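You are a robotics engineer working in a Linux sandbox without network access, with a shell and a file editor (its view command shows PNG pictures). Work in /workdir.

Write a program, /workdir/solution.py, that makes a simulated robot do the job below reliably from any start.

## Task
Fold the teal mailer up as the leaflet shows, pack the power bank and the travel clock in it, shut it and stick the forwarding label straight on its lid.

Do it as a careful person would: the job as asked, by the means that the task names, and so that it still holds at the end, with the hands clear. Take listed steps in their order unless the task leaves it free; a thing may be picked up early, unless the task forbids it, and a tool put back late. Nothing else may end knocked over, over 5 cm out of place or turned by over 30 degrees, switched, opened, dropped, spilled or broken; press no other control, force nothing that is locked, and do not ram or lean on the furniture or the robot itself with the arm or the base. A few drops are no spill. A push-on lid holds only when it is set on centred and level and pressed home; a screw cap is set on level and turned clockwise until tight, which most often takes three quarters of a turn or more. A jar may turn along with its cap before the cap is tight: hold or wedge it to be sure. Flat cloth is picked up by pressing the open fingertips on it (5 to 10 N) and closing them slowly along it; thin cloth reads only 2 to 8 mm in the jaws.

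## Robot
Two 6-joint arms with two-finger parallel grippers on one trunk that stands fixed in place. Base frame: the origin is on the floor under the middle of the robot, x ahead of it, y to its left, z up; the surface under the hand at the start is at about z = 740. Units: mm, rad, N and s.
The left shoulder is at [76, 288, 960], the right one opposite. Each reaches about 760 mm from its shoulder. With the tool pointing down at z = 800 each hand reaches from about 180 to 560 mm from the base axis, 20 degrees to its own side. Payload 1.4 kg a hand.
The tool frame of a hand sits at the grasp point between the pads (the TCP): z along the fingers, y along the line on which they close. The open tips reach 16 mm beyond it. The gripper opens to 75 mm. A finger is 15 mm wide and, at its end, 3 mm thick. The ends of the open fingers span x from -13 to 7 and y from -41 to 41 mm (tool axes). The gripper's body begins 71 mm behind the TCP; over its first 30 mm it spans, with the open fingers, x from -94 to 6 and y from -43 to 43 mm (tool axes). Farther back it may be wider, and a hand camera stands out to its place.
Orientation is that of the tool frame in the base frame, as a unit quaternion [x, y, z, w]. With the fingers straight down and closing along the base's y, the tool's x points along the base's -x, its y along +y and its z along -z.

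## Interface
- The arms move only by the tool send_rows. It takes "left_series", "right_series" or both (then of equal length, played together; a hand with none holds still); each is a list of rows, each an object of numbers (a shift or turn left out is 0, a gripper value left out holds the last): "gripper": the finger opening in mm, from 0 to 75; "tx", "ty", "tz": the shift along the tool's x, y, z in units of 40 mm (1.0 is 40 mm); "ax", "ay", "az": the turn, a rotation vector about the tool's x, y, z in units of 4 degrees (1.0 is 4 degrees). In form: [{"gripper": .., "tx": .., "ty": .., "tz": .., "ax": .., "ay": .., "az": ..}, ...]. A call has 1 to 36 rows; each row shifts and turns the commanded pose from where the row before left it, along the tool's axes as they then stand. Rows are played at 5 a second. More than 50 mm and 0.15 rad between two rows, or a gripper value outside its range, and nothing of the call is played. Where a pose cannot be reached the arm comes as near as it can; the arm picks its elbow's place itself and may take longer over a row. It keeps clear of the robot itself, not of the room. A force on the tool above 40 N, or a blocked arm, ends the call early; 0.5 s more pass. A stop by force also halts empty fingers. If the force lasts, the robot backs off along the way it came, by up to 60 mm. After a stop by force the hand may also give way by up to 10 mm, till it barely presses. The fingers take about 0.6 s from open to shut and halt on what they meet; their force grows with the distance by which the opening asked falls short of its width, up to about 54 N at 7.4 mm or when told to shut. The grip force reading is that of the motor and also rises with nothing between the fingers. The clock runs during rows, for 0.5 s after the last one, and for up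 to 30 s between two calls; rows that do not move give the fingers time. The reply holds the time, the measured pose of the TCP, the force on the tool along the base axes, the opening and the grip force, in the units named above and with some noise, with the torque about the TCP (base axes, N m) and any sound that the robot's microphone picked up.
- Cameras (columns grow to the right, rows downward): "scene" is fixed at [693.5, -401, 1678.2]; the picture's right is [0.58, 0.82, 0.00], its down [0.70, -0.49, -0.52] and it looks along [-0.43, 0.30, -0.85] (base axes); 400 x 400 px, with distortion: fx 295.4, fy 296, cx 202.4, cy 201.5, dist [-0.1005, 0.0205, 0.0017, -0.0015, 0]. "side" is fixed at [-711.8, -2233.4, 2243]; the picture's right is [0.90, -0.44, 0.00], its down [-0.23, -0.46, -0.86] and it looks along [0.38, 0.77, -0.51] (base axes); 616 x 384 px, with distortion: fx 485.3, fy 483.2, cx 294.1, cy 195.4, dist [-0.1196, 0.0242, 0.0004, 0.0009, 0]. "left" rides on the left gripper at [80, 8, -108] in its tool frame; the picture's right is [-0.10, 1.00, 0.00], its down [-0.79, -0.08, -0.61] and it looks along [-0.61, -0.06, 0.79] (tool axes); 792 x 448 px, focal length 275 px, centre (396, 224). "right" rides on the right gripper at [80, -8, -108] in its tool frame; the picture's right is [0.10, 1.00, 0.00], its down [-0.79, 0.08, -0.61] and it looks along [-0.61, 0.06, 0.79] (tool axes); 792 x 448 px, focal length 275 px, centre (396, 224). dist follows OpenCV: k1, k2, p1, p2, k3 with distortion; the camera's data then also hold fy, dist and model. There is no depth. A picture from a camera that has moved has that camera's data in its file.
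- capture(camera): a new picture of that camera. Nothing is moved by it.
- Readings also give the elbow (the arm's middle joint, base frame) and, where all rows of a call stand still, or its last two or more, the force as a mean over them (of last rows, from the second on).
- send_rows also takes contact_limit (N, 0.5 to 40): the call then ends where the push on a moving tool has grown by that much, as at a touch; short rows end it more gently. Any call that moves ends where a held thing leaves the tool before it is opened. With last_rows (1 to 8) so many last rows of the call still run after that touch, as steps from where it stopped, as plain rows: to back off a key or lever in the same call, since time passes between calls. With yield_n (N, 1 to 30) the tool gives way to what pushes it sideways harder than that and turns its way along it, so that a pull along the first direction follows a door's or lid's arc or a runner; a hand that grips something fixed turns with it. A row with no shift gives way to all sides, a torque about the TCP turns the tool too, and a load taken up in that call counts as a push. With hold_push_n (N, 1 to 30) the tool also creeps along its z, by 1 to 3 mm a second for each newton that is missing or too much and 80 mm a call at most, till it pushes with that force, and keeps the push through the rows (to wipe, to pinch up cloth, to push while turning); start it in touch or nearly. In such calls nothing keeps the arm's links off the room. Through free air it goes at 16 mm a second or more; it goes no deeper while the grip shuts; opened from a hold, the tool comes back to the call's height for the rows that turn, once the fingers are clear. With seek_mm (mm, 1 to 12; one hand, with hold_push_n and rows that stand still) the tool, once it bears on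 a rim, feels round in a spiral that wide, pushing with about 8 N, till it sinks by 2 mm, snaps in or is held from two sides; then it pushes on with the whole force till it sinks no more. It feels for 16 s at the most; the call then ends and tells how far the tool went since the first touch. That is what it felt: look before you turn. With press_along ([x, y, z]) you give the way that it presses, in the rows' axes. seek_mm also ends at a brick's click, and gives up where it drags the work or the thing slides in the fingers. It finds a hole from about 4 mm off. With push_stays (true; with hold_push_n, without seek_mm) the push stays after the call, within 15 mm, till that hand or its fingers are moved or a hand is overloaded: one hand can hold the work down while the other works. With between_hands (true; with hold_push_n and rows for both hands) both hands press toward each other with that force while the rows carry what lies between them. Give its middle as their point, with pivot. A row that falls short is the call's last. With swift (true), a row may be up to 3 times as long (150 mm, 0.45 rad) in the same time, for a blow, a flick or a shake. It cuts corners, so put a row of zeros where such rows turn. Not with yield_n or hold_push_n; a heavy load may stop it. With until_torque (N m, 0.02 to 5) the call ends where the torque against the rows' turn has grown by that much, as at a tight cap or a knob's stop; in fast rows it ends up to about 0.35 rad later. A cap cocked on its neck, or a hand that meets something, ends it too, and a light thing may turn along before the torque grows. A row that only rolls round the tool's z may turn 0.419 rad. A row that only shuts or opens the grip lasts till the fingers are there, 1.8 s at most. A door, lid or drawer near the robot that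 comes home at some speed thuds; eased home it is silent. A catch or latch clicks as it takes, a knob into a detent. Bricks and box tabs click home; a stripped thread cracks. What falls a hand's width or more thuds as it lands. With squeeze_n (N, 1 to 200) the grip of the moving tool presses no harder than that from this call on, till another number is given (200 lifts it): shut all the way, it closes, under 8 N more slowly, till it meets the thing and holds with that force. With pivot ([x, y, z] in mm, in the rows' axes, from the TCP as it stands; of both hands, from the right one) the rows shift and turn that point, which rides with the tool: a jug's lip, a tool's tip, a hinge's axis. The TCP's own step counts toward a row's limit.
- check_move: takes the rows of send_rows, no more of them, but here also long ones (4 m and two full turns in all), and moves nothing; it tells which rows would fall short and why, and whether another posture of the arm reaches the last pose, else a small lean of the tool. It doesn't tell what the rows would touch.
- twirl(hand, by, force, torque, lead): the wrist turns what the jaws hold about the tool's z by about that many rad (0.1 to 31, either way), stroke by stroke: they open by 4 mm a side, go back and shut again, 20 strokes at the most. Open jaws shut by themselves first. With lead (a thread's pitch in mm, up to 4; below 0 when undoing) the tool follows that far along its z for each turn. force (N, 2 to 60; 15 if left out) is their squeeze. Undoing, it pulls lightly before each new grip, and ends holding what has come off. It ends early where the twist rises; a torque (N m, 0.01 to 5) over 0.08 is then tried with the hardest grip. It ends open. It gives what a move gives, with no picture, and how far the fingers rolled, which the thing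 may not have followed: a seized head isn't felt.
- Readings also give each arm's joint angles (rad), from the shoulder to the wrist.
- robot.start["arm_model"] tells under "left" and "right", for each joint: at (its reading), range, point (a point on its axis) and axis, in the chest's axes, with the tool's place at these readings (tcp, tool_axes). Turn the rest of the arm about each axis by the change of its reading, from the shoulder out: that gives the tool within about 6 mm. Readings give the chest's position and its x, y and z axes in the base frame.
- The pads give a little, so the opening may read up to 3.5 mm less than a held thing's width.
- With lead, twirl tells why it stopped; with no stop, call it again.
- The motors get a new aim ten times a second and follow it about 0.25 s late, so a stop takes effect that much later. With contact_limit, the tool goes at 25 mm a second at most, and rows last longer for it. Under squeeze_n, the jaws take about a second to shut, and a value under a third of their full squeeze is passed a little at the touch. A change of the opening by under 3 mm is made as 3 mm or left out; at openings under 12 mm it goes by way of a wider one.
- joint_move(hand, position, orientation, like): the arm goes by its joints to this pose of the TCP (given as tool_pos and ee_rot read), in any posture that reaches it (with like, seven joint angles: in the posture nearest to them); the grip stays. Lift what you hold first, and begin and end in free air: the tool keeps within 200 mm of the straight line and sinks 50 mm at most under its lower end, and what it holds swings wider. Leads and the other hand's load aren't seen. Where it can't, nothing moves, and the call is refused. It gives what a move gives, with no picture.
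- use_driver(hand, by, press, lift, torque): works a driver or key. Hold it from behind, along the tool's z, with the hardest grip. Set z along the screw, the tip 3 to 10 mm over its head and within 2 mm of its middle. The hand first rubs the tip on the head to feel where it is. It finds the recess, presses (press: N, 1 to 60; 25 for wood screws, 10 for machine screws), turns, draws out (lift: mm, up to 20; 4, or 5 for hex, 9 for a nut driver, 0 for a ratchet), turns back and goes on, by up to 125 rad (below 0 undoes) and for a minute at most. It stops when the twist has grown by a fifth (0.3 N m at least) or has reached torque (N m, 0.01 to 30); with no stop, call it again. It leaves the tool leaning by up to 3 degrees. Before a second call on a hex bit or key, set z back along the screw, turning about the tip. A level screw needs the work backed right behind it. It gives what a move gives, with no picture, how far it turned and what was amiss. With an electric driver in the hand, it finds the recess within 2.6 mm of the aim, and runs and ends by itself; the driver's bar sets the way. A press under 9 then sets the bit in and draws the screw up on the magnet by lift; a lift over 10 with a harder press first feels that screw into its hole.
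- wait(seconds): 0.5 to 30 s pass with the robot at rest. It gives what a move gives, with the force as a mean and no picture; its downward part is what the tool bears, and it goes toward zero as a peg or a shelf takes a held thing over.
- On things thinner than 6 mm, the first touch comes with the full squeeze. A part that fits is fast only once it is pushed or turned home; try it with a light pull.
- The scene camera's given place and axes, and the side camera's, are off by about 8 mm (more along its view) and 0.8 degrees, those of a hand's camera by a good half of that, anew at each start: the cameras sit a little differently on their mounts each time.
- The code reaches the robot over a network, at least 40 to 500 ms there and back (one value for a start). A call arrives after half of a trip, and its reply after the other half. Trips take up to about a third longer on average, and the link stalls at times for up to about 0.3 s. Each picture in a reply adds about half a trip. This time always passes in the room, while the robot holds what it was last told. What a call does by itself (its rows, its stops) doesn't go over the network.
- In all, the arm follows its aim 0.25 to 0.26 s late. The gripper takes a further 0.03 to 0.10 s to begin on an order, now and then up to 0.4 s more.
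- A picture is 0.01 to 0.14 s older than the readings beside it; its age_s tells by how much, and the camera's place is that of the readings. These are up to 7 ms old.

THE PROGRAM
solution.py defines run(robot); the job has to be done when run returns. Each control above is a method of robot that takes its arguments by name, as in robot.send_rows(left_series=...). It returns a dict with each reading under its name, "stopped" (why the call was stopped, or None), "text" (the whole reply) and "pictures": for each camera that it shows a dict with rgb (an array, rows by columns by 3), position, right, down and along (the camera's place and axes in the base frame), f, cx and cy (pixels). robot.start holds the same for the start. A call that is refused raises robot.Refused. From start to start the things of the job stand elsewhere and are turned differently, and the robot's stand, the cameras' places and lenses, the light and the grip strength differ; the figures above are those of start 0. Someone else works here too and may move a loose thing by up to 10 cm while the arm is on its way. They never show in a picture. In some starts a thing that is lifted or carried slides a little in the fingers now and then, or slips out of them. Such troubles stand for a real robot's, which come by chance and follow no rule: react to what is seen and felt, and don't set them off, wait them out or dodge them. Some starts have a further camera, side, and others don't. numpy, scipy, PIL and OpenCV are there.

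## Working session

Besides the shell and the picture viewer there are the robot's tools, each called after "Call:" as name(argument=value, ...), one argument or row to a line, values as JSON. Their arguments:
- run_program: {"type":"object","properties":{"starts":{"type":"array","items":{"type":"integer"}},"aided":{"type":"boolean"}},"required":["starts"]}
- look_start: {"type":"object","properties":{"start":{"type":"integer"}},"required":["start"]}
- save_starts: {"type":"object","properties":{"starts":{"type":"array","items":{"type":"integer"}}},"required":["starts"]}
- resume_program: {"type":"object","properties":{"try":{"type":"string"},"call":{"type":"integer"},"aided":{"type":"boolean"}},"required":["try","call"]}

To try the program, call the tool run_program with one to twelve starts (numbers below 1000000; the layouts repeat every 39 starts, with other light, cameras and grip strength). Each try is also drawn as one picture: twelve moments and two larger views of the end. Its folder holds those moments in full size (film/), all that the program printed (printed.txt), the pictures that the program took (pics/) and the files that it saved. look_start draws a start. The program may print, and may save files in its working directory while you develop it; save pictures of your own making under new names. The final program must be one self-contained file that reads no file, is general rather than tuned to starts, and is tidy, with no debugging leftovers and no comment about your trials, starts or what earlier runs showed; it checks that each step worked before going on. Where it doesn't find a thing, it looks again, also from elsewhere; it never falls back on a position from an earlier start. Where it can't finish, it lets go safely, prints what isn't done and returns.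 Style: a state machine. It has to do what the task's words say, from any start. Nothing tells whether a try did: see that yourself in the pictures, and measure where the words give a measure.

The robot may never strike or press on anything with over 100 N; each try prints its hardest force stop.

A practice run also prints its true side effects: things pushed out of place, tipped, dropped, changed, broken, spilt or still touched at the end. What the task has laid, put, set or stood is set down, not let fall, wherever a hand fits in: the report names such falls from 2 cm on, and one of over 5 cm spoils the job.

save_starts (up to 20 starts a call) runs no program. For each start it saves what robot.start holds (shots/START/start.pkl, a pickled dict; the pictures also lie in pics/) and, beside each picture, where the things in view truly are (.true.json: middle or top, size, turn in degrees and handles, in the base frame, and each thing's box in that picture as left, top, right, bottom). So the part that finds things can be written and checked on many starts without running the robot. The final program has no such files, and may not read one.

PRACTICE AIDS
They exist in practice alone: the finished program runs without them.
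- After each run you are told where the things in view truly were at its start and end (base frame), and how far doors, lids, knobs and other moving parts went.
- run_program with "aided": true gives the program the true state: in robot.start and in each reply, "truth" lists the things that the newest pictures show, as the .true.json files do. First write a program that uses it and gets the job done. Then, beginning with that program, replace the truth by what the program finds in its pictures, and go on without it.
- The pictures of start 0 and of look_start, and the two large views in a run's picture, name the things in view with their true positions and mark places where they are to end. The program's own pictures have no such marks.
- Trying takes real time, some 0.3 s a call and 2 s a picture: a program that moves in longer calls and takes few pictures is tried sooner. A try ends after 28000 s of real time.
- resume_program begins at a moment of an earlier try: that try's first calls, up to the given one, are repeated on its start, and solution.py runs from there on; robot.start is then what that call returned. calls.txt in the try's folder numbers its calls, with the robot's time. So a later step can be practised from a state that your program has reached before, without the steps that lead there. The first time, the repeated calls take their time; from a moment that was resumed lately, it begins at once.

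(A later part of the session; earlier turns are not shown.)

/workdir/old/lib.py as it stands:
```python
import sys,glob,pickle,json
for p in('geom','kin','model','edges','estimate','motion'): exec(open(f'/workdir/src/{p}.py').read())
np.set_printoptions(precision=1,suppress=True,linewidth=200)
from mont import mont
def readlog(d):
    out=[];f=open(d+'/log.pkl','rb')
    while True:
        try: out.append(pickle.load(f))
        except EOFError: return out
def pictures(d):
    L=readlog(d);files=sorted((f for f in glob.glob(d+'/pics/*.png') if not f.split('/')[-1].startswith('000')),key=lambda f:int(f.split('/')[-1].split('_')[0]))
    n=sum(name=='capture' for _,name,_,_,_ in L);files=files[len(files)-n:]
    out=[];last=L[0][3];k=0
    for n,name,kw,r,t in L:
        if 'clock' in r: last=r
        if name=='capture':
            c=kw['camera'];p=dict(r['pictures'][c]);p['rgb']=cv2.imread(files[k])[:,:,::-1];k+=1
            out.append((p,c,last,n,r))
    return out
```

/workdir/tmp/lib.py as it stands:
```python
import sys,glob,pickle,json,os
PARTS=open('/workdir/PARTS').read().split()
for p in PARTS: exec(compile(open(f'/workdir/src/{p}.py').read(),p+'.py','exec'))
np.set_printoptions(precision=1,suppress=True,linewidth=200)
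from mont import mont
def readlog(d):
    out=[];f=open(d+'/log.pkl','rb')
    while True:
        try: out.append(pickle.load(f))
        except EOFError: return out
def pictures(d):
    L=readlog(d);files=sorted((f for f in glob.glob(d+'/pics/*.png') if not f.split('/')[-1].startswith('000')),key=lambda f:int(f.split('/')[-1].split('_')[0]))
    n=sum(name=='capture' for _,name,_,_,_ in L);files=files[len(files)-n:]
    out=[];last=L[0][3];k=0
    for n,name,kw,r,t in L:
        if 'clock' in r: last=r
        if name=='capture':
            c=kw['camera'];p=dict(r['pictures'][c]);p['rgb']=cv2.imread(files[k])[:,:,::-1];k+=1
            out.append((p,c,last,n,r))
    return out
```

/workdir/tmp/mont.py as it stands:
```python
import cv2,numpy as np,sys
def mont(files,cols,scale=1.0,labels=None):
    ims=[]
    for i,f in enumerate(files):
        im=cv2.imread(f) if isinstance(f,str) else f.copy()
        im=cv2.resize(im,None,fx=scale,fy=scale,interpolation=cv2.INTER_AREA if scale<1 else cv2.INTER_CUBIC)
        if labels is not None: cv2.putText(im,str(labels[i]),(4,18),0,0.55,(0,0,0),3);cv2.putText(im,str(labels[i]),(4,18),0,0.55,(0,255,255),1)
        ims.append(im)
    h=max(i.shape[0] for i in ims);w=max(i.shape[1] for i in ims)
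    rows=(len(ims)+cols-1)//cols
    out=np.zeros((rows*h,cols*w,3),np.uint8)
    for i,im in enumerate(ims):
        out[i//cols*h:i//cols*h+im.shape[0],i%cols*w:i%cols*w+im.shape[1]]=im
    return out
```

Call:
run_program(
  starts=[39,48,51,68],
  aided=true,
)

```text
start 39: the program ran to its end; ended at 111 s after 48 calls; force stops 0; side effects: none; picture: runs/093_start39/film.png
truly, at the start (base frame, mm): teal mailer middle [290.0, 27.0, 741.0], turned -71.0 degrees; power bank middle [243.0, -371.0, 748.0], turned -86.0 degrees; teal mailer inside top [294.0, 28.0, 743.0], turned -71.0 degrees; travel clock middle [377.0, -241.0, 749.0], turned -43.0 degrees; forwarding label middle [371.0, 370.0, 815.0], turned -119.0 degrees; teal mailer back wall middle [374.0, 56.0, 741.0], turned to -0.0 degrees (shut 90.0, open 0.0); teal mailer left back ear middle [336.0, 159.0, 741.0], turned to 0.0 degrees (shut 90.0, open 0.0); teal mailer right inner wall middle [352.0, -152.0, 741.0], turned to 0.0 degrees (shut 90.0, open 0.0); teal mailer left outer wall middle [251.0, 140.0, 741.0], turned to -0.0 degrees (shut 90.0, open 0.0); teal mailer right wall top middle [341.0, -119.0, 741.0], turned to -0.0 degrees (shut 90.0, open 0.0); teal mailer left wall top middle [240.0, 173.0, 741.0], turned to -0.0 degrees (shut 90.0, open 0.0); teal mailer left lid wing middle [423.0, 179.0, 741.0], turned to 0.0 degrees (shut 90.0, open 0.0); teal mailer right outer wall middle [330.0, -87.0, 741.0], turned to -0.0 degrees (shut 90.0, open 0.0); teal mailer lid middle [455.0, 84.0, 741.0], turned to 0.0 degrees (shut 90.0, open 0.0); teal mailer left inner wall middle [228.0, 206.0, 741.0], turned to 0.0 degrees (shut 90.0, open 0.0); teal mailer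 left front ear middle [172.0, 102.0, 741.0], turned to -0.0 degrees (shut 90.0, open 0.0)
truly, at the end (base frame, mm): teal mailer middle [290.0, 27.0, 741.0], turned -71.0 degrees; power bank middle [243.0, -371.0, 748.0], turned -86.0 degrees; teal mailer inside top [294.0, 28.0, 743.0], turned -71.0 degrees; travel clock middle [377.0, -241.0, 749.0], turned -43.0 degrees; forwarding label middle [371.0, 370.0, 815.0], turned -119.0 degrees; teal mailer left inner wall middle [228.0, 206.0, 741.0], turned to 0.0 degrees (shut 90.0, open 0.0); label feeder middle [413.0, 347.0, 777.0], turned -119.0 degrees; teal mailer left wall top middle [240.0, 173.0, 741.0], turned to -0.0 degrees (shut 90.0, open 0.0); teal mailer left outer wall middle [251.0, 140.0, 741.0], turned to -0.0 degrees (shut 90.0, open 0.0); teal mailer left back ear middle [336.0, 159.0, 741.0], turned to 0.0 degrees (shut 90.0, open 0.0); teal mailer right inner wall middle [352.0, -152.0, 741.0], turned to 0.0 degrees (shut 90.0, open 0.0); teal mailer right front ear middle [244.0, -105.0, 741.0], turned to -0.0 degrees (shut 90.0, open 0.0); teal mailer right wall top middle [341.0, -119.0, 741.0], turned to -0.0 degrees (shut 90.0, open 0.0); teal mailer left front ear middle [172.0, 102.0, 741.0], turned to -0.0 degrees (shut 90.0, open 0.0); teal mailer left lid wing middle [423.0, 179.0, 741.0], turned to 0.0 degrees (shut 90.0, open 0.0); teal mailer right outer wall middle [330.0, -87.0, 741.0], turned to -0.0 degrees (shut 90.0, open 0.0)
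truly, parts that move: teal mailer back wall turns from 90 (shut) to 0 (open) degrees: -0 at the start, -0 to -0 on the way, -0 at the end; teal mailer left back ear turns from 90 (shut) to 0 (open) degrees: 0 at the start, 0 to 0 on the way, 0 at the end; teal mailer right inner wall turns from 90 (shut) to 0 (open) degrees: 0 at the start, 0 to 0 on the way, 0 at the end; teal mailer left outer wall turns from 90 (shut) to 0 (open) degrees: -0 at the start, -0 to -0 on the way, -0 at the end; teal mailer right wall top turns from 90 (shut) to 0 (open) degrees: -0 at the start, -0 to -0 on the way, -0 at the end; teal mailer left wall top turns from 90 (shut) to 0 (open) degrees: -0 at the start, -0 to -0 on the way, -0 at the end; teal mailer left lid wing turns from 90 (shut) to 0 (open) degrees: 0 at the start, 0 to 0 on the way, 0 at the end; teal mailer right outer wall turns from 90 (shut) to 0 (open) degrees: -0 at the start, -0 to -0 on the way, -0 at the end

start 48: the program ran to its end; ended at 112 s after 47 calls; force stops 0; side effects: none; picture: runs/093_start48/film.png
truly, at the start (base frame, mm): teal mailer middle [479.0, -70.0, 741.0], turned -103.0 degrees; power bank middle [702.0, -319.0, 748.0], turned 24.0 degrees; teal mailer inside top [483.0, -71.0, 743.0], turned -103.0 degrees; travel clock middle [575.0, -404.0, 749.0], turned 93.0 degrees; forwarding label middle [551.0, 298.0, 815.0], turned -84.0 degrees; teal mailer left front ear middle [419.0, 57.0, 741.0], turned to -0.0 degrees (shut 90.0, open 0.0); teal mailer front wall middle [394.0, -50.0, 741.0], turned to 0.0 degrees (shut 90.0, open 0.0); teal mailer left outer wall middle [506.0, 47.0, 741.0], turned to -0.0 degrees (shut 90.0, open 0.0); teal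 mailer left wall top middle [514.0, 81.0, 741.0], turned to 0.0 degrees (shut 90.0, open 0.0); teal mailer right front ear middle [370.0, -158.0, 741.0], turned to -0.0 degrees (shut 90.0, open 0.0); teal mailer left inner wall middle [522.0, 114.0, 741.0], turned to 0.0 degrees (shut 90.0, open 0.0); teal mailer right outer wall middle [453.0, -187.0, 741.0], turned to -0.0 degrees (shut 90.0, open 0.0); teal mailer left back ear middle [588.0, 18.0, 741.0], turned to 0.0 degrees (shut 90.0, open 0.0); teal mailer back wall middle [565.0, -90.0, 741.0], turned to -0.0 degrees (shut 90.0, open 0.0); teal mailer right wall top middle [445.0, -221.0, 741.0], turned to 0.0 degrees (shut 90.0, open 0.0); teal mailer right inner wall middle [437.0, -254.0, 741.0], turned to 0.0 degrees (shut 90.0, open 0.0)
truly, at the end (base frame, mm): teal mailer middle [479.0, -70.0, 741.0], turned -103.0 degrees; power bank middle [702.0, -319.0, 748.0], turned 24.0 degrees; teal mailer inside top [483.0, -71.0, 743.0], turned -103.0 degrees; travel clock middle [575.0, -404.0, 749.0], turned 93.0 degrees; forwarding label middle [551.0, 298.0, 815.0], turned -84.0 degrees; teal mailer right inner wall middle [437.0, -254.0, 741.0], turned to 0.0 degrees (shut 90.0, open 0.0); teal mailer right front ear middle [370.0, -158.0, 741.0], turned to -0.0 degrees (shut 90.0, open 0.0); teal mailer right wall top middle [445.0, -221.0, 741.0], turned to 0.0 degrees (shut 90.0, open 0.0); teal mailer right outer wall middle [453.0, -187.0, 741.0], turned to -0.0 degrees (shut 90.0, open 0.0); teal mailer front wall middle [394.0, -50.0, 741.0], turned to 0.0 degrees (shut 90.0, open 0.0); teal mailer left front ear middle [419.0, 57.0, 741.0], turned to -0.0 degrees (shut 90.0, open 0.0);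 teal mailer right back ear middle [539.0, -197.0, 741.0], turned to 0.0 degrees (shut 90.0, open 0.0); label feeder middle [599.0, 303.0, 777.0], turned -84.0 degrees; teal mailer left inner wall middle [522.0, 114.0, 741.0], turned to 0.0 degrees (shut 90.0, open 0.0); teal mailer left wall top middle [514.0, 81.0, 741.0], turned to 0.0 degrees (shut 90.0, open 0.0)
truly, parts that move: teal mailer left front ear turns from 90 (shut) to 0 (open) degrees: -0 at the start, -0 to -0 on the way, -0 at the end; teal mailer front wall turns from 90 (shut) to 0 (open) degrees: 0 at the start, 0 to 0 on the way, 0 at the end; teal mailer left outer wall turns from 90 (shut) to 0 (open) degrees: -0 at the start, -0 to -0 on the way, -0 at the end; teal mailer left wall top turns from 90 (shut) to 0 (open) degrees: 0 at the start, 0 to 0 on the way, 0 at the end; teal mailer right front ear turns from 90 (shut) to 0 (open) degrees: -0 at the start, -0 to -0 on the way, -0 at the end; teal mailer left inner wall turns from 90 (shut) to 0 (open) degrees: 0 at the start, 0 to 0 on the way, 0 at the end; teal mailer right outer wall turns from 90 (shut) to 0 (open) degrees: -0 at the start, -0 to -0 on the way, -0 at the end; teal mailer left back ear turns from 90 (shut) to 0 (open) degrees: 0 at the start, 0 to 0 on the way, 0 at the end

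start 51: the program ran to its end; ended at 101 s after 47 calls; force stops 0; side effects: none; picture: runs/093_start51/film.png
truly, at the start (base frame, mm): teal mailer middle [288.0, -25.0, 741.0], turned -98.0 degrees; power bank middle [426.0, -331.0, 748.0], turned -103.0 degrees; teal mailer inside top [292.0, -25.0, 743.0], turned -98.0 degrees; travel clock middle [550.0, -218.0, 749.0], turned 86.0 degrees; forwarding label middle [399.0, 234.0, 815.0], turned -55.0 degrees; teal mailer left outer wall middle [305.0, 94.0, 741.0], turned to -0.0 degrees (shut 90.0, open 0.0); teal mailer left wall top middle [310.0, 129.0, 741.0], turned to -0.0 degrees (shut 90.0, open 0.0); teal mailer left back ear middle [389.0, 72.0, 741.0], turned to 0.0 degrees (shut 90.0, open 0.0); teal mailer left inner wall middle [315.0, 163.0, 741.0], turned to 0.0 degrees (shut 90.0, open 0.0); teal mailer left front ear middle [218.0, 96.0, 741.0], turned to -0.0 degrees (shut 90.0, open 0.0); teal mailer right back ear middle [359.0, -146.0, 741.0], turned to -0.0 degrees (shut 90.0, open 0.0); teal mailer right wall top middle [267.0, -178.0, 741.0], turned to -0.0 degrees (shut 90.0, open 0.0); teal mailer right inner wall middle [262.0, -212.0, 741.0], turned to 0.0 degrees (shut 90.0, open 0.0); teal mailer back wall middle [376.0, -37.0, 741.0], turned to -0.0 degrees (shut 90.0, open 0.0); teal mailer right outer wall middle [272.0, -144.0, 741.0], turned to -0.0 degrees (shut 90.0, open 0.0); teal mailer front wall middle [201.0, -13.0, 741.0], turned to 0.0 degrees (shut 90.0, open 0.0)
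truly, at the end (base frame, mm): teal mailer middle [288.0, -25.0, 741.0], turned -98.0 degrees; power bank middle [426.0, -331.0, 748.0], turned -103.0 degrees; teal mailer inside top [292.0, -25.0, 743.0], turned -98.0 degrees; travel clock middle [550.0, -218.0, 749.0], turned 86.0 degrees; forwarding label middle [399.0, 234.0, 815.0], turned -55.0 degrees; teal mailer right inner wall middle [262.0, -212.0, 741.0], turned to 0.0 degrees (shut 90.0, open 0.0); teal mailer right wall top middle [267.0, -178.0, 741.0], turned to -0.0 degrees (shut 90.0, open 0.0); teal mailer right outer wall middle [272.0, -144.0, 741.0], turned to -0.0 degrees (shut 90.0, open 0.0); label feeder middle [438.0, 262.0, 777.0], turned -55.0 degrees; teal mailer left inner wall middle [315.0, 163.0, 741.0], turned to 0.0 degrees (shut 90.0, open 0.0); teal mailer right back ear middle [359.0, -146.0, 741.0], turned to -0.0 degrees (shut 90.0, open 0.0); teal mailer right front ear middle [187.0, -122.0, 741.0], turned to -0.0 degrees (shut 90.0, open 0.0); teal mailer left wall top middle [310.0, 129.0, 741.0], turned to -0.0 degrees (shut 90.0, open 0.0); teal mailer left front ear middle [218.0, 96.0, 741.0], turned to -0.0 degrees (shut 90.0, open 0.0); teal mailer right lid wing middle [447.0, -148.0, 741.0], turned to 0.0 degrees (shut 90.0, open 0.0); teal mailer left outer wall middle [305.0, 94.0, 741.0], turned to -0.0 degrees (shut 90.0, open 0.0)
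truly, parts that move: teal mailer left outer wall turns from 90 (shut) to 0 (open) degrees: -0 at the start, -0 to -0 on the way, -0 at the end; teal mailer left wall top turns from 90 (shut) to 0 (open) degrees: -0 at the start, -0 to -0 on the way, -0 at the end; teal mailer left back ear turns from 90 (shut) to 0 (open) degrees: 0 at the start, 0 to 0 on the way, 0 at the end; teal mailer left inner wall turns from 90 (shut) to 0 (open) degrees: 0 at the start, 0 to 0 on the way, 0 at the end; teal mailer left front ear turns from 90 (shut) to 0 (open) degrees: -0 at the start, -0 to -0 on the way, -0 at the end; teal mailer right back ear turns from 90 (shut) to 0 (open) degrees: -0 at the start, -0 to -0 on the way, -0 at the end; teal mailer right wall top turns from 90 (shut) to 0 (open) degrees: -0 at the start, -0 to -0 on the way, -0 at the end; teal mailer right inner wall turns from 90 (shut) to 0 (open) degrees: 0 at the start, 0 to 0 on the way, 0 at the end

start 68: the program ran to its end; ended at 131 s after 47 calls; force stops 0; side effects: none; picture: runs/093_start68/film.png
truly, at the start (base frame, mm): teal mailer middle [335.0, -11.0, 741.0], turned -104.0 degrees; power bank middle [291.0, -408.0, 748.0], turned -74.0 degrees; teal mailer inside top [339.0, -12.0, 743.0], turned -104.0 degrees; travel clock middle [512.0, -321.0, 749.0], turned 93.0 degrees; forwarding label middle [510.0, 161.0, 815.0], turned -101.0 degrees; teal mailer right inner wall middle [290.0, -195.0, 741.0], turned to 0.0 degrees (shut 90.0, open 0.0); teal mailer right wall top middle [298.0, -162.0, 741.0], turned to -0.0 degrees (shut 90.0, open 0.0); teal mailer front wall middle [250.0, 10.0, 741.0], turned to 0.0 degrees (shut 90.0, open 0.0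); teal mailer left front ear middle [277.0, 116.0, 741.0], turned to -0.0 degrees (shut 90.0, open 0.0); teal mailer right outer wall middle [306.0, -128.0, 741.0], turned to -0.0 degrees (shut 90.0, open 0.0); teal mailer left outer wall middle [364.0, 105.0, 741.0], turned to -0.0 degrees (shut 90.0, open 0.0); teal mailer right back ear middle [393.0, -139.0, 741.0], turned to -0.0 degrees (shut 90.0, open 0.0); teal mailer left wall top middle [372.0, 139.0, 741.0], turned to -0.0 degrees (shut 90.0, open 0.0); teal mailer right front ear middle [225.0, -97.0, 741.0], turned to -0.0 degrees (shut 90.0, open 0.0); teal mailer left inner wall middle [380.0, 172.0, 741.0], turned to 0.0 degrees (shut 90.0, open 0.0); teal mailer back wall middle [421.0, -32.0, 741.0], turned to -0.0 degrees (shut 90.0, open 0.0)
truly, at the end (base frame, mm): teal mailer middle [335.0, -11.0, 741.0], turned -104.0 degrees; power bank middle [291.0, -408.0, 748.0], turned -74.0 degrees; teal mailer inside top [339.0, -12.0, 743.0], turned -104.0 degrees; travel clock middle [512.0, -321.0, 749.0], turned 93.0 degrees; forwarding label middle [510.0, 161.0, 815.0], turned -101.0 degrees; teal mailer right inner wall middle [290.0, -195.0, 741.0], turned to 0.0 degrees (shut 90.0, open 0.0); teal mailer right wall top middle [298.0, -162.0, 741.0], turned to -0.0 degrees (shut 90.0, open 0.0); teal mailer left inner wall middle [380.0, 172.0, 741.0], turned to 0.0 degrees (shut 90.0, open 0.0); teal mailer left front ear middle [277.0, 116.0, 741.0], turned to -0.0 degrees (shut 90.0, open 0.0); teal mailer right outer wall middle [306.0, -128.0, 741.0], turned to -0.0 degrees (shut 90.0, open 0.0); teal mailer left wall top middle [372.0, 139.0, 741.0], turned to -0.0 degrees (shut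 90.0, open 0.0); teal mailer right front ear middle [225.0, -97.0, 741.0], turned to -0.0 degrees (shut 90.0, open 0.0); teal mailer right back ear middle [393.0, -139.0, 741.0], turned to -0.0 degrees (shut 90.0, open 0.0); teal mailer left outer wall middle [364.0, 105.0, 741.0], turned to -0.0 degrees (shut 90.0, open 0.0); teal mailer right lid wing middle [481.0, -150.0, 741.0], turned to 0.0 degrees (shut 90.0, open 0.0); teal mailer front wall middle [250.0, 10.0, 741.0], turned to 0.0 degrees (shut 90.0, open 0.0)
truly, parts that move: teal mailer right inner wall turns from 90 (shut) to 0 (open) degrees: 0 at the start, 0 to 0 on the way, 0 at the end; teal mailer right wall top turns from 90 (shut) to 0 (open) degrees: -0 at the start, -0 to -0 on the way, -0 at the end; teal mailer front wall turns from 90 (shut) to 0 (open) degrees: 0 at the start, 0 to 0 on the way, 0 at the end; teal mailer left front ear turns from 90 (shut) to 0 (open) degrees: -0 at the start, -0 to -0 on the way, -0 at the end; teal mailer right outer wall turns from 90 (shut) to 0 (open) degrees: -0 at the start, -0 to -0 on the way, -0 at the end; teal mailer left outer wall turns from 90 (shut) to 0 (open) degrees: -0 at the start, -0 to -0 on the way, -0 at the end; teal mailer right back ear turns from 90 (shut) to 0 (open) degrees: -0 at the start, -0 to -0 on the way, -0 at the end; teal mailer left wall top turns from 90 (shut) to 0 (open) degrees: -0 at the start, -0 to -0 on the way, -0 at the end
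```

```bash
cd /workdir; for d in $(ls -d runs/[0-9]* | tail -4); do echo $d; cat $d/dev.txt | cut -c1-200; done
```

```text
runs/093_start39
0 t0 1798355201.8678014
23 left tips True
39 right tips True
39 calibrated [282.4  20.7 741.4  -0.   -0.  -72.2]
48 checkpoint cal
48 t1 1798355269.151089
runs/093_start48
0 t0 1798355199.1867266
23 left tips True
39 right tips True
39 calibrated [ 476.9  -66.7  741.4   -0.    -0.  -102.2]
47 checkpoint cal
47 t1 1798355266.8055415
runs/093_start51
0 t0 1798355200.7455368
23 left tips True
39 right tips True
39 calibrated [ 283.2  -39.8  741.4   -0.     0.  -101. ]
47 checkpoint cal
47 t1 1798355262.1645896
runs/093_start68
0 t0 1798355201.4345527
23 left tips True
39 right tips True
39 calibrated [ 331.9   -8.3  741.4   -0.    -0.  -103.7]
47 checkpoint cal
47 t1 1798355276.059531
```

```bash
cd /workdir; cd tmp; python3 - <<'E'
from lib import *
ims=[];lab=[]
for s in (39,48,51,68):
    P=pictures(f'/workdir/runs/093_start{s}')
    sc=P[0][0]['rgb'][:,:,::-1]; ims.append(cv2.resize(sc,(448,448)))
    for k in (1,-1): ims.append(P[k][0]['rgb'][:,:,::-1])
rows=[np.hstack(ims[i:i+3]) for i in range(0,12,3)]
cv2.imwrite('a.png',cv2.resize(np.vstack(rows),None,fx=.8,fy=.8))
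E
```

```text
(no output)
```

View /workdir/tmp/a.png

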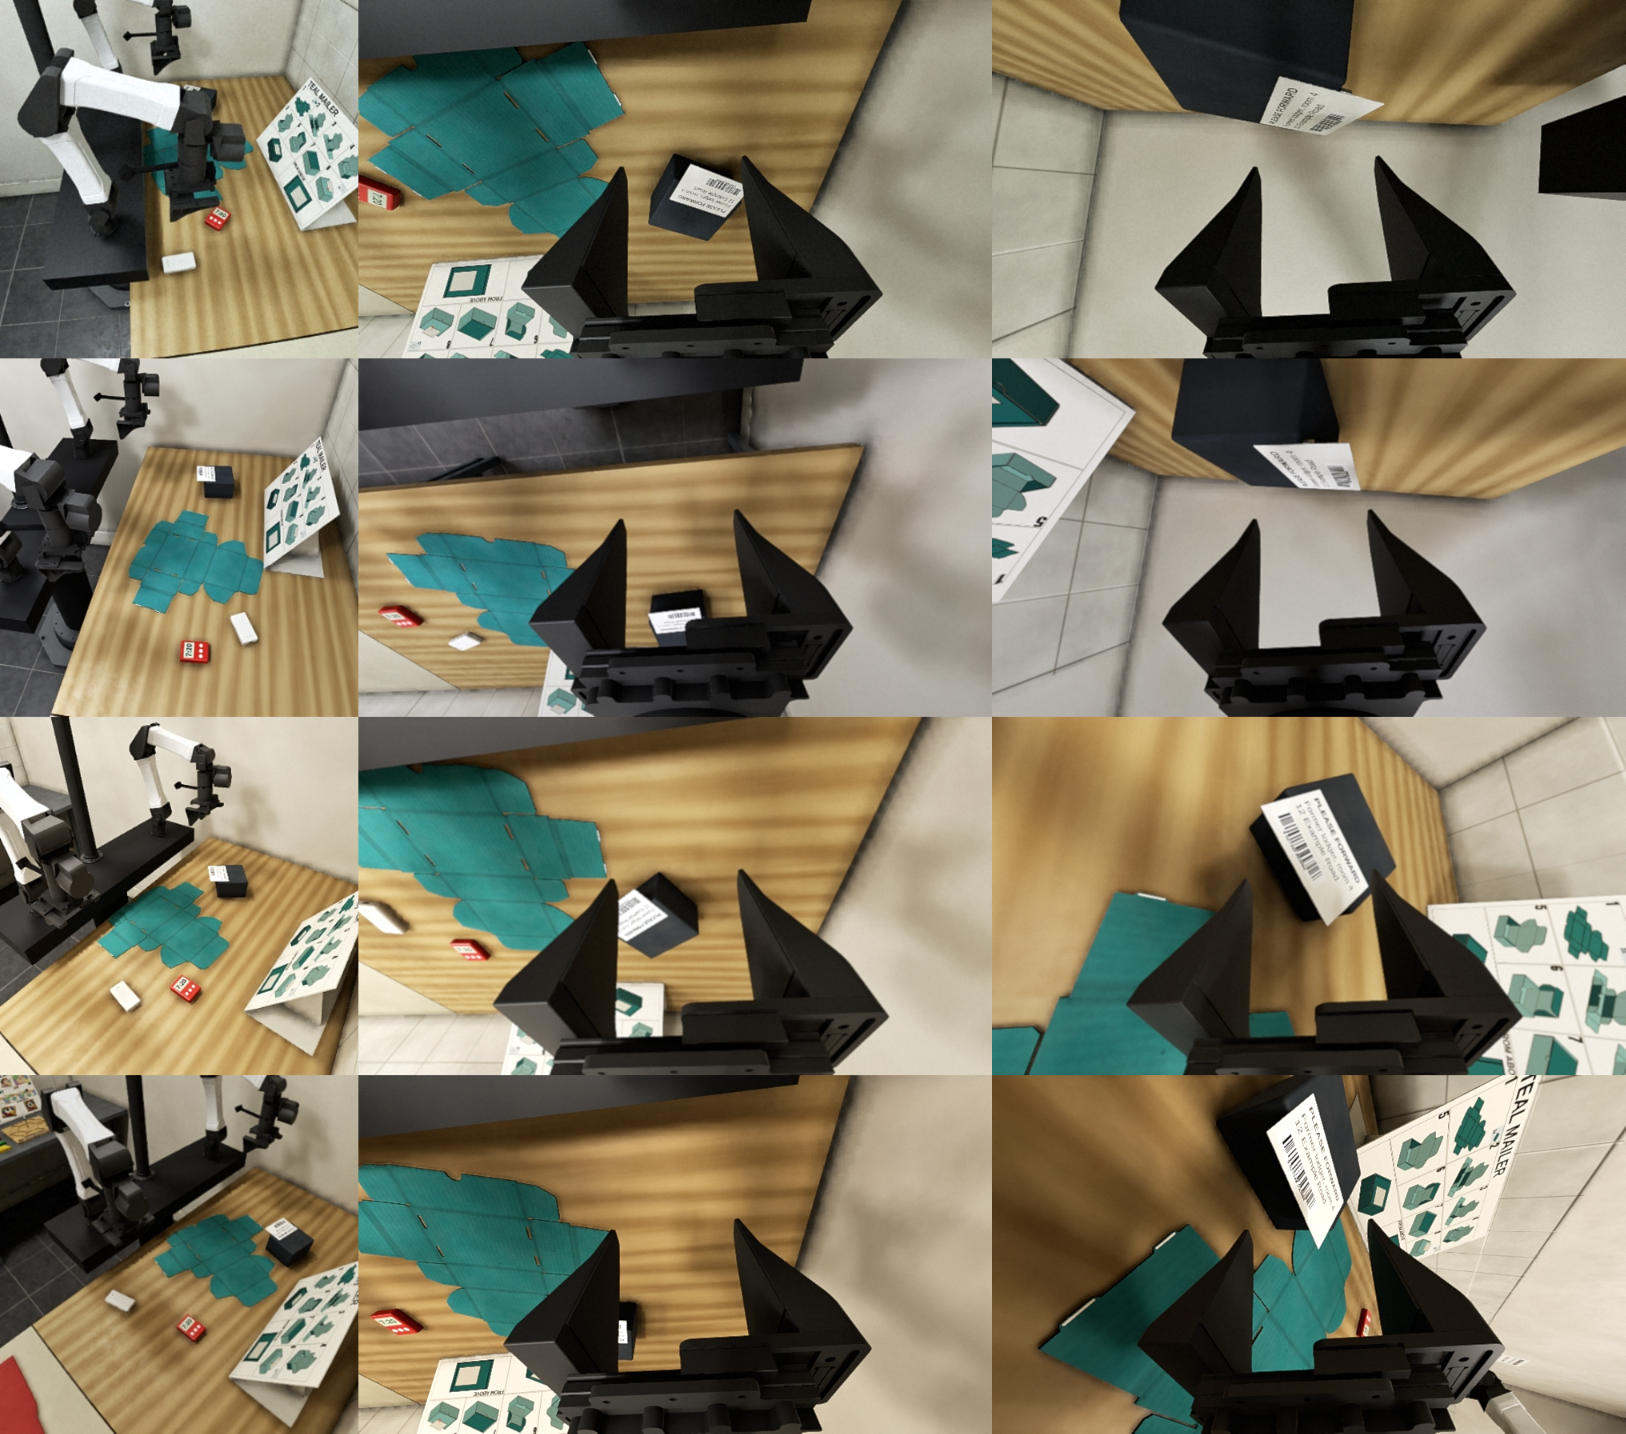

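```bash
cd /workdir/runs; for r in 046 047 060 061; do echo "#### $r"; awk '/^def trial/{p=1} p' $r*/solution.py | cut -c1-330; done; for r in 044 046 060 061; do echo "## $r"; grep -v -e look -e dwell $r*/dev.txt | cut -c1-190 | head -34; done
```

```text
#### 046
def trial(robot):
    L = Lab(robot, '/workdir/runs/044_start34/ck_ear2.pkl')
    L.extra['off'] = np.array([-3, 1, 0.]); L.belief.expect('front', 0, .1)
    w = Stroke(Family(wall_stroke('front_earL', 92, 52), side=[1], lean=[40], along=[98], slope=[45], middle=[0], last=[0]), 0, 'left', L.belief.shape)
    hold = L.choose(Family(hold_stroke(['outerR', 'floor', 'topR', 'innerR'], (100, 0)), x=[0], y=[0], facing=[180], lean=[10]), hands=['right'])
    L.hold(hold); L.bite(w, 'front_earL'); L.unhold(hold); L.home(hold.hand)
    L.drag(w, 390, -58, -109)
    L.planner.rate(w, L.belief.box()); L.say('margin', w.margin)
    L.fold(w, 'front'); L.home(w.hand); L.save('half')
    if L.belief.angle('front') < 5: L.belief.expect('front', 48, 1)
    w = L.choose(Family(flap_stroke('front'), side=(1, -1), lean=range(-30, 50, 10), along=(-50, -25, 0, 25, 50), slope=[round(L.belief.angle('front'))]))
    L.bite(w, 'front'); L.fold(w, 'front'); L.home(w.hand); L.save('front')
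#### 047
def trial(robot):
    L = Lab(robot, '/workdir/runs/046_start34/ck_front.pkl')
    L.carry(420, 20, -125, ['left'], True, [-1], [0], [15]); L.save('clamped')
    L.shift(lift=30)
    w = Stroke(Family(wall_stroke('back_earR', aloft=True), side=[-1], lean=[-26], along=[100], slope=[50], middle=[0], last=[-25]), 0, 'right', L.belief.shape)
    L.bite(w, 'back_earR')
    i = L.belief.PLACE.start
    for k, v, sp in ((2, 741.4, .05), (3, 0, .02), (4, 0, .02)): L.belief.reset(i + k, v, sp)
    w.reshape(BLANK.changed(L.belief.shape, back=0))
    box = L.belief.box()
    a = L.rig.along('left', box @ L.extra['grip'], step=8); b = L.rig.along('right', box @ w.legs['shut'].poses, step=8)
    L.rig.play({'left': a, 'right': b}, rest=2); L.probe('down', w, 'back_earR')
    L.rig.grip('left', 30); L.rig.move('left', L.arms['left'].tool @ frame(None, (0, 0, -65))); L.belief.expect('back_earR', 50, 1); L.home('left')
    L.fold(w, 'back'); L.home('right'); L.save('back')
#### 060
def trial(robot):
    L = Lab(robot, '/workdir/runs/046_start34/ck_half.pkl'); L.extra['cam'] = 'scene'
    w = L.choose(Family(flap_stroke('front'), side=(1, -1), lean=range(-30, 50, 10), along=(-50, -25, 25, 50), slope=[round(L.belief.angle('front'))]))
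    L.bite(w, 'front'); L.fold(w, 'front'); L.home(w.hand); L.save('front')
    L.carry(420, 20, -125, ['left'], True, [-1], [-20, 0], [15]); L.save('clamped')
    L.shift(lift=30)
    w = Stroke(Family(wall_stroke('back_earR', aloft=True), side=[-1], lean=[-26], along=[100], slope=[50], middle=[0], last=[-25]), 0, 'right', L.belief.shape)
    L.bite(w, 'back_earR')
    i = L.belief.PLACE.start
    for k, v, sp in ((2, 741.4, .05), (3, 0, .02), (4, 0, .02)): L.belief.reset(i + k, v, sp)
    w.reshape(BLANK.changed(L.belief.shape, back=0))
    box = L.belief.box()
    a = L.rig.along('left', box @ L.extra['grip'], step=8); b = L.rig.along('right', box @ w.legs['shut'].poses, step=8)
    L.rig.play({'left': a, 'right': b}, rest=2); L.probe('down', w, 'back_earR')
    L.rig.grip('left', 30); L.rig.move('left', L.arms['left'].tool @ frame(None, (0, 0, -65))); L.belief.expect('back_earR', 50, 1); L.home('left'); L.save('bitten')
    L.fold(w, 'back'); L.home('right'); L.save('back')
#### 061
def trial(robot):
    L = Lab(robot, '/workdir/runs/060_start34/ck_back.pkl'); L.extra['cam'] = 'scene'
    h = L.carry(420, 20, -106, ['left'], True, [-1], [-40], [30]); L.upright(88)
    hold = [Family(clamp_stroke('front'), side=[-1], lean=[30], along=[-40])]
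    w, _ = L.pair(pokes('front_earR'), hold); L.poke(w, 'front_earR'); L.home('right'); L.shift(420, 20, -120, press=7)
    w, _ = L.pair(low('back_earR', 160), hold); L.poke(w, 'back_earR'); L.home('right'); L.shift(420, 0, -90); L.unclamp(); L.home('left'); L.save('right')
    h = L.carry(420, -20, -74, ['right'], True, [1], [40], [30]); L.upright(88)
    hold = [Family(clamp_stroke('front'), side=[1], lean=[30], along=[40])]
    w, _ = L.pair(pokes('front_earL'), hold); L.poke(w, 'front_earL'); L.home('left'); L.shift(420, -20, -60, press=7)
    w, _ = L.pair(low('back_earL', 160), hold); L.poke(w, 'back_earL'); L.home('left'); L.shift(420, 20, -92); L.unclamp(); L.home('right'); L.sync('right'); L.state('four'); L.save('four')
## 044
40 chose left {'side': 1, 'lean': 10, 'roll': 35, 'along': 76} margin 11 0.0s
48 shut [-17.3  76.4  -0.7] [51.7 76.3 -3. ] w 69.0 F [ 4.  -2.3 14.2] | [417.0, -25.0, 742.0] -120.0 0 
50 top [-17.1  76.3  -0.3] [28.1 75.2 32.2] w 55.7 F [ 2.4  2.6 14. ] | [417.0, -27.0, 742.0] -120.0 0 front_earL=11
52 back [-14.6  76.6  -0.2] [36.1 76.8 13.2] w 52.5 F [ 0.7 -4.1 13.3] | [417.0, -26.0, 742.0] -120.0 0 front_earL=11
55 done [-20.9  76.   55.5] [53.4 76.3 65.2] w 75.0 F [-0.6  1.  -2.2] | [417.0, -27.0, 742.0] -120.0 0 front_earL=11
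55 checkpoint ear1
63 shut [-14.4  79.6  -0.3] [50.1 79.6 -2.2] w 64.5 F [ 2.7  3.4 17.2] | [417.0, -25.0, 742.0] -120.0 0 front_earL=12
65 roll 10.0 [-8.9 78.9  0.3] [48.2 78.7 11.8] w 58.2 F [ 2.   0.2 14.7] | [417.0, -25.0, 742.0] -120.0 0 front_earL=27
67 roll 20.0 [-5.1 79.4  0.6] [39.6 79.  19.5] w 48.6 F [ 2.   2.3 16. ] | [416.0, -28.0, 742.0] -119.0 0 front_earL=35
69 roll 30.0 [-5.6 79.4  1. ] [34.8 78.9 27.4] w 48.3 F [ 3.1  1.2 14.7] | [416.0, -28.0, 742.0] -120.0 0 front_earL=46
71 roll 40.0 [-6.4 79.1  0.9] [28.8 78.4 33.8] w 48.2 F [ 3.9  1.6 13.7] | [416.0, -28.0, 742.0] -120.0 0 front_earL=56
73 roll 40 [-6.6 78.9  1.7] [28.6 78.3 34.5] w 48.2 F [-0.2 -7.5 11.3] | [416.0, -28.0, 742.0] -120.0 0 front_earL=56
75 roll 20.0 [-5.3 79.4  0.9] [44.1 79.6 23.6] w 54.4 F [-0.1 -3.  13.9] | [416.0, -28.0, 742.0] -120.0 0 front_earL=26
77 roll 13.333333333333334 [-5.1 79.4  0.8] [65.1 80.  24.8] w 74.2 F [ 1.8 -2.8 14.6] | [416.0, -28.0, 742.0] -120.0 0 front_earL=23
79 done [-14.   76.6  55.4] [60.2 76.4 66.5] w 75.0 F [-0.7  0.5 -2.2] | [416.0, -29.0, 742.0] -119.0 0 front_earL=23
79 checkpoint ear2
79 chose left {'x': 0, 'y': 0, 'facing': 90, 'lean': 10} margin 16 0.0s
87 0 0 [103.2  -0.6   5.9] [-3.5  3.1 -2. ]
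88 0 15 [116.9  -2.3   4.5] [-4.6  2.5 -2.7]
89 0 30 [131.7  -1.7   5.6] [-5.5  1.4 -1.8]
90 0 45 [147.1  -1.9   5.8] [-3.7  2.1 -1.9]
91 0 60 [161.3  -2.5   6. ] [-4.7  2.1 -2.2]
92 0 30 [130.2  -2.4   6.7] [ 5.1 -1.6  1.6]
93 0 0 [98.6 -0.3  7.8] [ 4.7 -2.   0.9]
96 8 0 [101.6   0.5  -0.4] [ 3.1 -1.6  5.2]
97 8 15 [102.2   0.6  -0.4] [-6.3  2.   7.1]
98 8 30 [105.4   0.5  -0.1] [-6.8 -0.8  3.9]
99 8 45 [113.1   1.7  -0.2] [-7.   0.6  3.8]
100 8 60 [122.5   3.4  -0.2] [-6.7  0.3  5.2]
101 8 30 [122.1   4.   -1. ] [ 2.5 -1.4  9.7]
102 8 0 [119.9   3.6  -0.9] [ 5.6 -0.9  9.3]
103 end | [416.0, -29.0, 741.0] -119.0 0 front_earL=23
## 046
79 chose right {'x': 0, 'y': 0, 'facing': 180, 'lean': 10} margin 17 0.0s
90 in tip [21.3 96.1 15.4] r 26 a 36 w 36.0 F [ 2.3 -1.2 -3.3] | [416.0, -29.0, 741.0] -119.0 0 front_earL=23
92 shut tip [21.3 92.6 21.9] r 31 a 46 w 2.1 F [ 0.8 -1.   0.2] | [416.0, -29.0, 741.0] -119.0 0 front_earL=45
99 dragged tip [-106.3  -94.9   22.6] w 2.1 F [ 0.6 -0.9  0.1] | [390.0, -59.0, 742.0] -109.0 0 front_earL=45
99 margin 11.06488945736701
101 over tip [  -5.4 -114.7   43.6] r 44 a 97 w 2.1 F [3.4 2.5 3.3] | [398.0, -66.0, 745.0] -111.0 2 back=2 back_earL=1 front=68 front_earL=11 outerL=1 wingL=1
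103 over tip [  -4.8 -114.1   42.3] r 43 a 96 w 2.1 F [-0.1  1.1  2.2] | [394.0, -65.0, 743.0] -110.0 1 back=1 back_earL=1 front=79 front_earL=4 outerL=1 wingL=1
105 over tip [  -7.7 -113.6   43.9] r 45 a 100 w 2.1 F [3.7 3.  2.9] | [395.0, -65.0, 744.0] -110.0 2 back=2 back_earL=1 front=87 outerL=1 wingL=1
107 back tip [  14.7 -110.7   41. ] r 44 a 70 w 2.1 F [-3.3 -1.7 -2. ] | [383.0, -61.0, 741.0] -111.0 0 back_earL=1 front=54 front_earL=25 outerL=1 wingL=1
111 folded | [383.0, -61.0, 742.0] -111.0 0 back_earL=1 front=45 front_earL=18 outerL=1 wingL=1
112 checkpoint half
112 chose right {'side': 1, 'lean': 40, 'along': -25, 'slope': 46} margin 5 0.1s
119 in tip [ 23.2 -24.3  30.2] r 38 a 52 w 36.0 F [ 1.5 -0.4  3. ] | [383.0, -61.0, 742.0] -111.0 0 back_earL=1 front=45 front_earL=18 outerL=1
121 shut tip [ 28.6 -25.1  26.2] r 39 a 42 w 2.6 F [-0.2  3.3  3.2] | [384.0, -60.0, 742.0] -110.0 0 back_earL=1 front=46 front_earL=18
123 over tip [-31.2 -35.   37.2] r 49 a 130 w 2.6 F [3.9 1.9 1.9] | [402.0, -55.0, 746.0] -111.0 2 back=1 back_earL=1 back_earR=1 front=117 front_earL=18 innerL=2 outerL=-7 outerR=1 topL=3
125 over tip [-38.6 -35.   29. ] r 48 a 143 w 2.6 F [3.6 1.9 4.1] | [397.0, -55.0, 744.0] -111.0 1 back=1 back_earL=1 back_earR=1 front=134 front_earL=3 front_earR=-2 innerL=1 outerL=-3 oute
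127 over tip [-45.6 -37.4  35.3] r 58 a 142 w 2.9 F [ 2.4 -0.8  7.9] | [400.0, -54.0, 750.0] -112.0 8 back=8 back_earL=1 back_earR=1 front=142 front_earL=-10 front_earR=-10 innerL=1 outerR=1
129 back tip [  6.  -23.6  35.9] r 36 a 80 w 2.6 F [-2.1 -3.4 -2. ] | [386.0, -60.0, 743.0] -111.0 1 back_earL=1 back_earR=1 front=86 front_earL=-3 front_earR=-4 innerL=1 outerR=1 topL=1
133 folded | [385.0, -59.0, 742.0] -111.0 0 back_earL=1 back_earR=1 front=80 front_earL=-3 front_earR=-4 topL=1
134 checkpoint front
## 060
112 chose right {'side': 1, 'lean': 40, 'along': -25, 'slope': 46} margin 5 0.1s
120 in tip [ 21.4 -22.5  27.4] r 35 a 52 w 36.0 F [1.  1.8 3.5] | [383.0, -61.0, 742.0] -111.0 0 f=45 feL=18
122 shut tip [ 26.  -25.4  25.5] r 36 a 45 w 2.6 F [-0.   1.5  3.5] | [384.0, -59.0, 742.0] -111.0 0 f=46 feL=18
124 over tip [-47.7 -36.1  28.6] r 56 a 149 w 2.9 F [ 2.1 -1.3 10.7] | [405.0, -55.0, 746.0] -111.0 4 f=144 feL=-12 feR=-12
126 iron tip [-41.2 -29.9  13.7] r 43 a 162 w 2.6 F [-4.5 -3.7 16.9] | [397.0, -58.0, 741.0] -110.0 0 f=150 feL=-34 feR=-32
134 back tip [  0.3 -23.   34.9] r 35 a 90 w 2.6 F [-2.3 -2.8 -1.3] | [383.0, -59.0, 744.0] -110.0 1 f=94 feL=-26 feR=-28
138 folded | [384.0, -59.0, 742.0] -110.0 0 f=92 feL=-26 feR=-28
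139 checkpoint front
139 carry left {'side': array([-1.]), 'lean': array([15.]), 'along': array([-20.])} 13.75
148 clamped tip [-17.5 -52.8  37.1] w 2.6 F [1.4 0.4 3.8] | [383.0, -58.0, 742.0] -109.0 0 f=95 feL=-26 feR=-28
151 shifted tip [-18.  -51.9  37.2] w 2.6 F [ 5.  -2.1  1.6] | [423.0, 20.0, 742.0] -124.0 0 f=95 feL=-26 feR=-28
151 checkpoint clamped
156 shifted tip [-18.1 -56.3  34. ] w 2.6 F [-1.7  1.4 -2.4] | [420.0, 22.0, 763.0] -125.0 6 f=89 feL=-26 feR=-28
163 in tip [25.3 97.1  8.8] r 27 a 19 w 54.1 F [ 5.8 -4.9  5.6] | [422.0, 21.0, 764.0] -125.0 6 f=88 feL=-26 feR=-28
165 shut tip [19.8 97.3 22.7] r 30 a 49 w 1.8 F [ 1.3 -0.4 -2.1] | [424.0, 28.0, 762.0] -124.0 9 beR=49 f=86 feL=-26 feR=-28
167 down tip [19.7 96.4 33.2] r 39 a 59 w 1.8 F [2.1 5.2 2.2] | [422.0, 29.0, 745.0] -123.0 1 beR=49 f=96 feL=-26 feR=-28
170 checkpoint bitten
173 over tip [ -35.3 -103.1   41.8] r 55 a 130 w 2.6 F [ 0.5 -2.2  9.2] | [418.0, 44.0, 745.0] -121.0 3 b=144 beL=-15 beR=-21 f=91 feR=-28
175 iron tip [ -38.5 -107.8   31.8] r 50 a 140 w 2.6 F [ 1.4 -1.5 14.4] | [418.0, 42.0, 745.0] -122.0 2 b=147 beL=-25 beR=-24 f=91 feR=-28
183 back tip [   5.7 -113.9   40.7] r 41 a 82 w 1.8 F [-1.5 -0.9  4.7] | [433.0, 31.0, 758.0] -122.0 7 b=92 f=92 feR=-28
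187 folded | [432.0, 30.0, 742.0] -123.0 0 b=88 f=92 feR=-28
188 checkpoint back
## 061
188 carry left {'side': array([-1.]), 'lean': array([30.]), 'along': array([-40.])} 1.5672162514207244
196 clamped tip [-36.6 -52.2  40.4] w 2.6 F [ 3.6 -0.1 -0.6] | [431.0, 31.0, 742.0] -122.0 0 b=87 beL=-14 f=95 feL=-26 feR=-28
201 shifted tip [-36.8 -51.7  40.1] w 2.6 F [ 0.1 -0.4  1.7] | [422.0, 22.0, 742.0] -106.0 1 b=84 beL=-14 f=95 feL=-26 feR=-28
203 upright tip [-37.3 -58.3  38.5] w 2.6 F [ 4.  -0.7  6.2] | [421.0, 22.0, 742.0] -106.0 0 b=83 beL=-14 f=88 feL=-26 feR=-28
203 pair right {'up': -1, 'along': -90, 'lean': 45, 'twist': 150, 'first': -20, 'last': 15} 12 hold {'side': -1, 'lean': 30, 'along': -40} 16 score 9 1.9s
213 over e [ 2.6  2.5 -0.1] o [ 4.7  5.7 -0.5] tip [-25.7 -90.2  30.7] r 40 a 130 w 0.0 F [ 3.2 -2.5 -2.5] | [422.0, 22.0, 742.0] -105.0 0 b=83 f=88 feL=-26 feR=150
215 over e [-2.  -0.3  0.3] o [ 3.   5.5 -0.2] tip [-32.1 -89.7  22. ] r 39 a 146 w 0.0 F [ 0.7 -0.2  4.2] | [422.0, 22.0, 742.0] -105.0 0 b=83 f=88 feL=-26 feR=172
218 poked | [422.0, 22.0, 742.0] -105.0 0 b=83 f=88 feL=-26 feR=94
222 shifted tip [-35.8 -57.1  38.4] w 2.6 F [-2.6  1.7  7.7] | [423.0, 21.0, 742.0] -119.0 0 b=83 beL=-14 f=88 feL=-26 feR=94
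222 pair right {'up': 1, 'along': 82, 'lean': 35, 'twist': 120, 'first': -5, 'last': 30} 6 hold {'side': -1, 'lean': 30, 'along': -40} 19 score 3 2.1s
231 over e [ 1.4 -2.5 -0. ] o [ 1.1 -2.  -0. ] tip [-28.2  82.3  27.8] r 40 a 135 w 0.0 F [3.9 2.5 1.9] | [425.0, 23.0, 742.0] -118.0 0 b=76 beR=137 f=88 feL=-26 feR=94
235 over e [-1.  -1.6 -0.1] o [-5.8 -5.2  5.5] tip [-34.5  82.3  17.8] r 39 a 153 w 0.0 F [ 0.  -3.9 -1.3] | [425.0, 23.0, 741.0] -118.0 0 b=74 beR=155 f=88 feL=-26 feR=94
238 poked | [425.0, 23.0, 742.0] -118.0 0 b=74 beL=-14 beR=88 f=88 feL=-26 feR=92
244 shifted tip [-36.9 -54.6  41.6] w 2.6 F [-0.3 -0.7 -2. ] | [425.0, 1.0, 743.0] -89.0 2 b=74 beL=-14 beR=88 f=86 feL=-26 feR=92
250 checkpoint right
250 carry right {'side': array([1.]), 'lean': array([30.]), 'along': array([40.])} 13.0
259 clamped tip [ 36.8 -57.3  37.4] w 2.6 F [-0.9  1.   0.1] | [426.0, 1.0, 742.0] -90.0 0 b=75 beR=88 f=87 feL=-26 feR=92
263 shifted tip [ 35.8 -57.4  37.9] w 2.6 F [4.9 1.8 0.7] | [424.0, -22.0, 741.0] -73.0 0 b=75 beR=88 f=88 feL=-26 feR=92
265 upright tip [ 36.6 -57.   37.5] w 2.6 F [-4.3  0.1 11. ] | [424.0, -22.0, 742.0] -73.0 0 b=75 beR=88 f=88 feL=-26 feR=92
265 pair left {'up': 1, 'along': 90, 'lean': 45, 'twist': 210, 'first': -5, 'last': 30} 15 hold {'side': 1, 'lean': 30, 'along': 40} 25 score 10 1.4s
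272 over e [-2.3  1.  -1.5] o [-1.8  0.8 -1.2] tip [-25.4  91.5  32.2] r 41 a 128 w 0.0 F [ 4.1  0.2 -3.2] | [425.0, -23.0, 742.0] -74.0 0 b=75 beL=-14 beR=88 f=88 feL=142 feR=92
274 over e [2.5 1.2 1.7] o [0.2 1.8 0.1] tip [-31.6  88.3  20.5] r 38 a 147 w 0.0 F [1.8 3.  4.3] | [425.0, -23.0, 742.0] -74.0 0 b=75 beL=-14 beR=88 f=88 feL=172 feR=92
277 poked | [425.0, -23.0, 741.0] -74.0 0 b=75 beL=-14 beR=88 f=88 feL=93 feR=92
281 shifted tip [ 36.2 -55.5  37.3] w 2.6 F [-3.1 -0.1 10.9] | [427.0, -20.0, 742.0] -60.0 0 b=75 beR=88 f=88 feL=93 feR=92
281 pair left {'up': -1, 'along': -82, 'lean': 35, 'twist': 240, 'first': -5, 'last': 30} 16 hold {'side': 1, 'lean': 30, 'along': 40} 14 score 10 2.1s
291 over e [ 1.3 -0.3  2.3] o [ 2.4 -4.4  2.6] tip [-24.6 -79.8  30.3] r 39 a 129 w 0.0 F [ 1.4  3.  -1.3] | [427.0, -27.0, 741.0] -61.0 0 b=73 beL=130 beR=88 f=88 feL=93 feR=92
293 over e [1.7 2.2 2.8] o [ 3.8 -2.7  4.8] tip [-33.8 -78.7  20.8] r 40 a 148 w 0.0 F [ 3.7 -0.5  3.1] | [427.0, -27.0, 741.0] -61.0 0 b=71 beL=152 beR=88 f=88 feL=93 feR=92
296 poked | [427.0, -27.0, 741.0] -61.0 0 b=71 beL=82 beR=88 f=88 feL=93 feR=92
302 shifted tip [ 36.2 -55.   37.8] w 2.6 F [-0.8  0.2 -0.4] | [426.0, 19.0, 742.0] -92.0 0 b=72 beL=82 beR=88 f=88 feL=93 feR=92
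310 four | [426.0, 18.0, 741.0] -92.0 0 beL=82 f=88 feL=93 feR=92
310 checkpoint four
```

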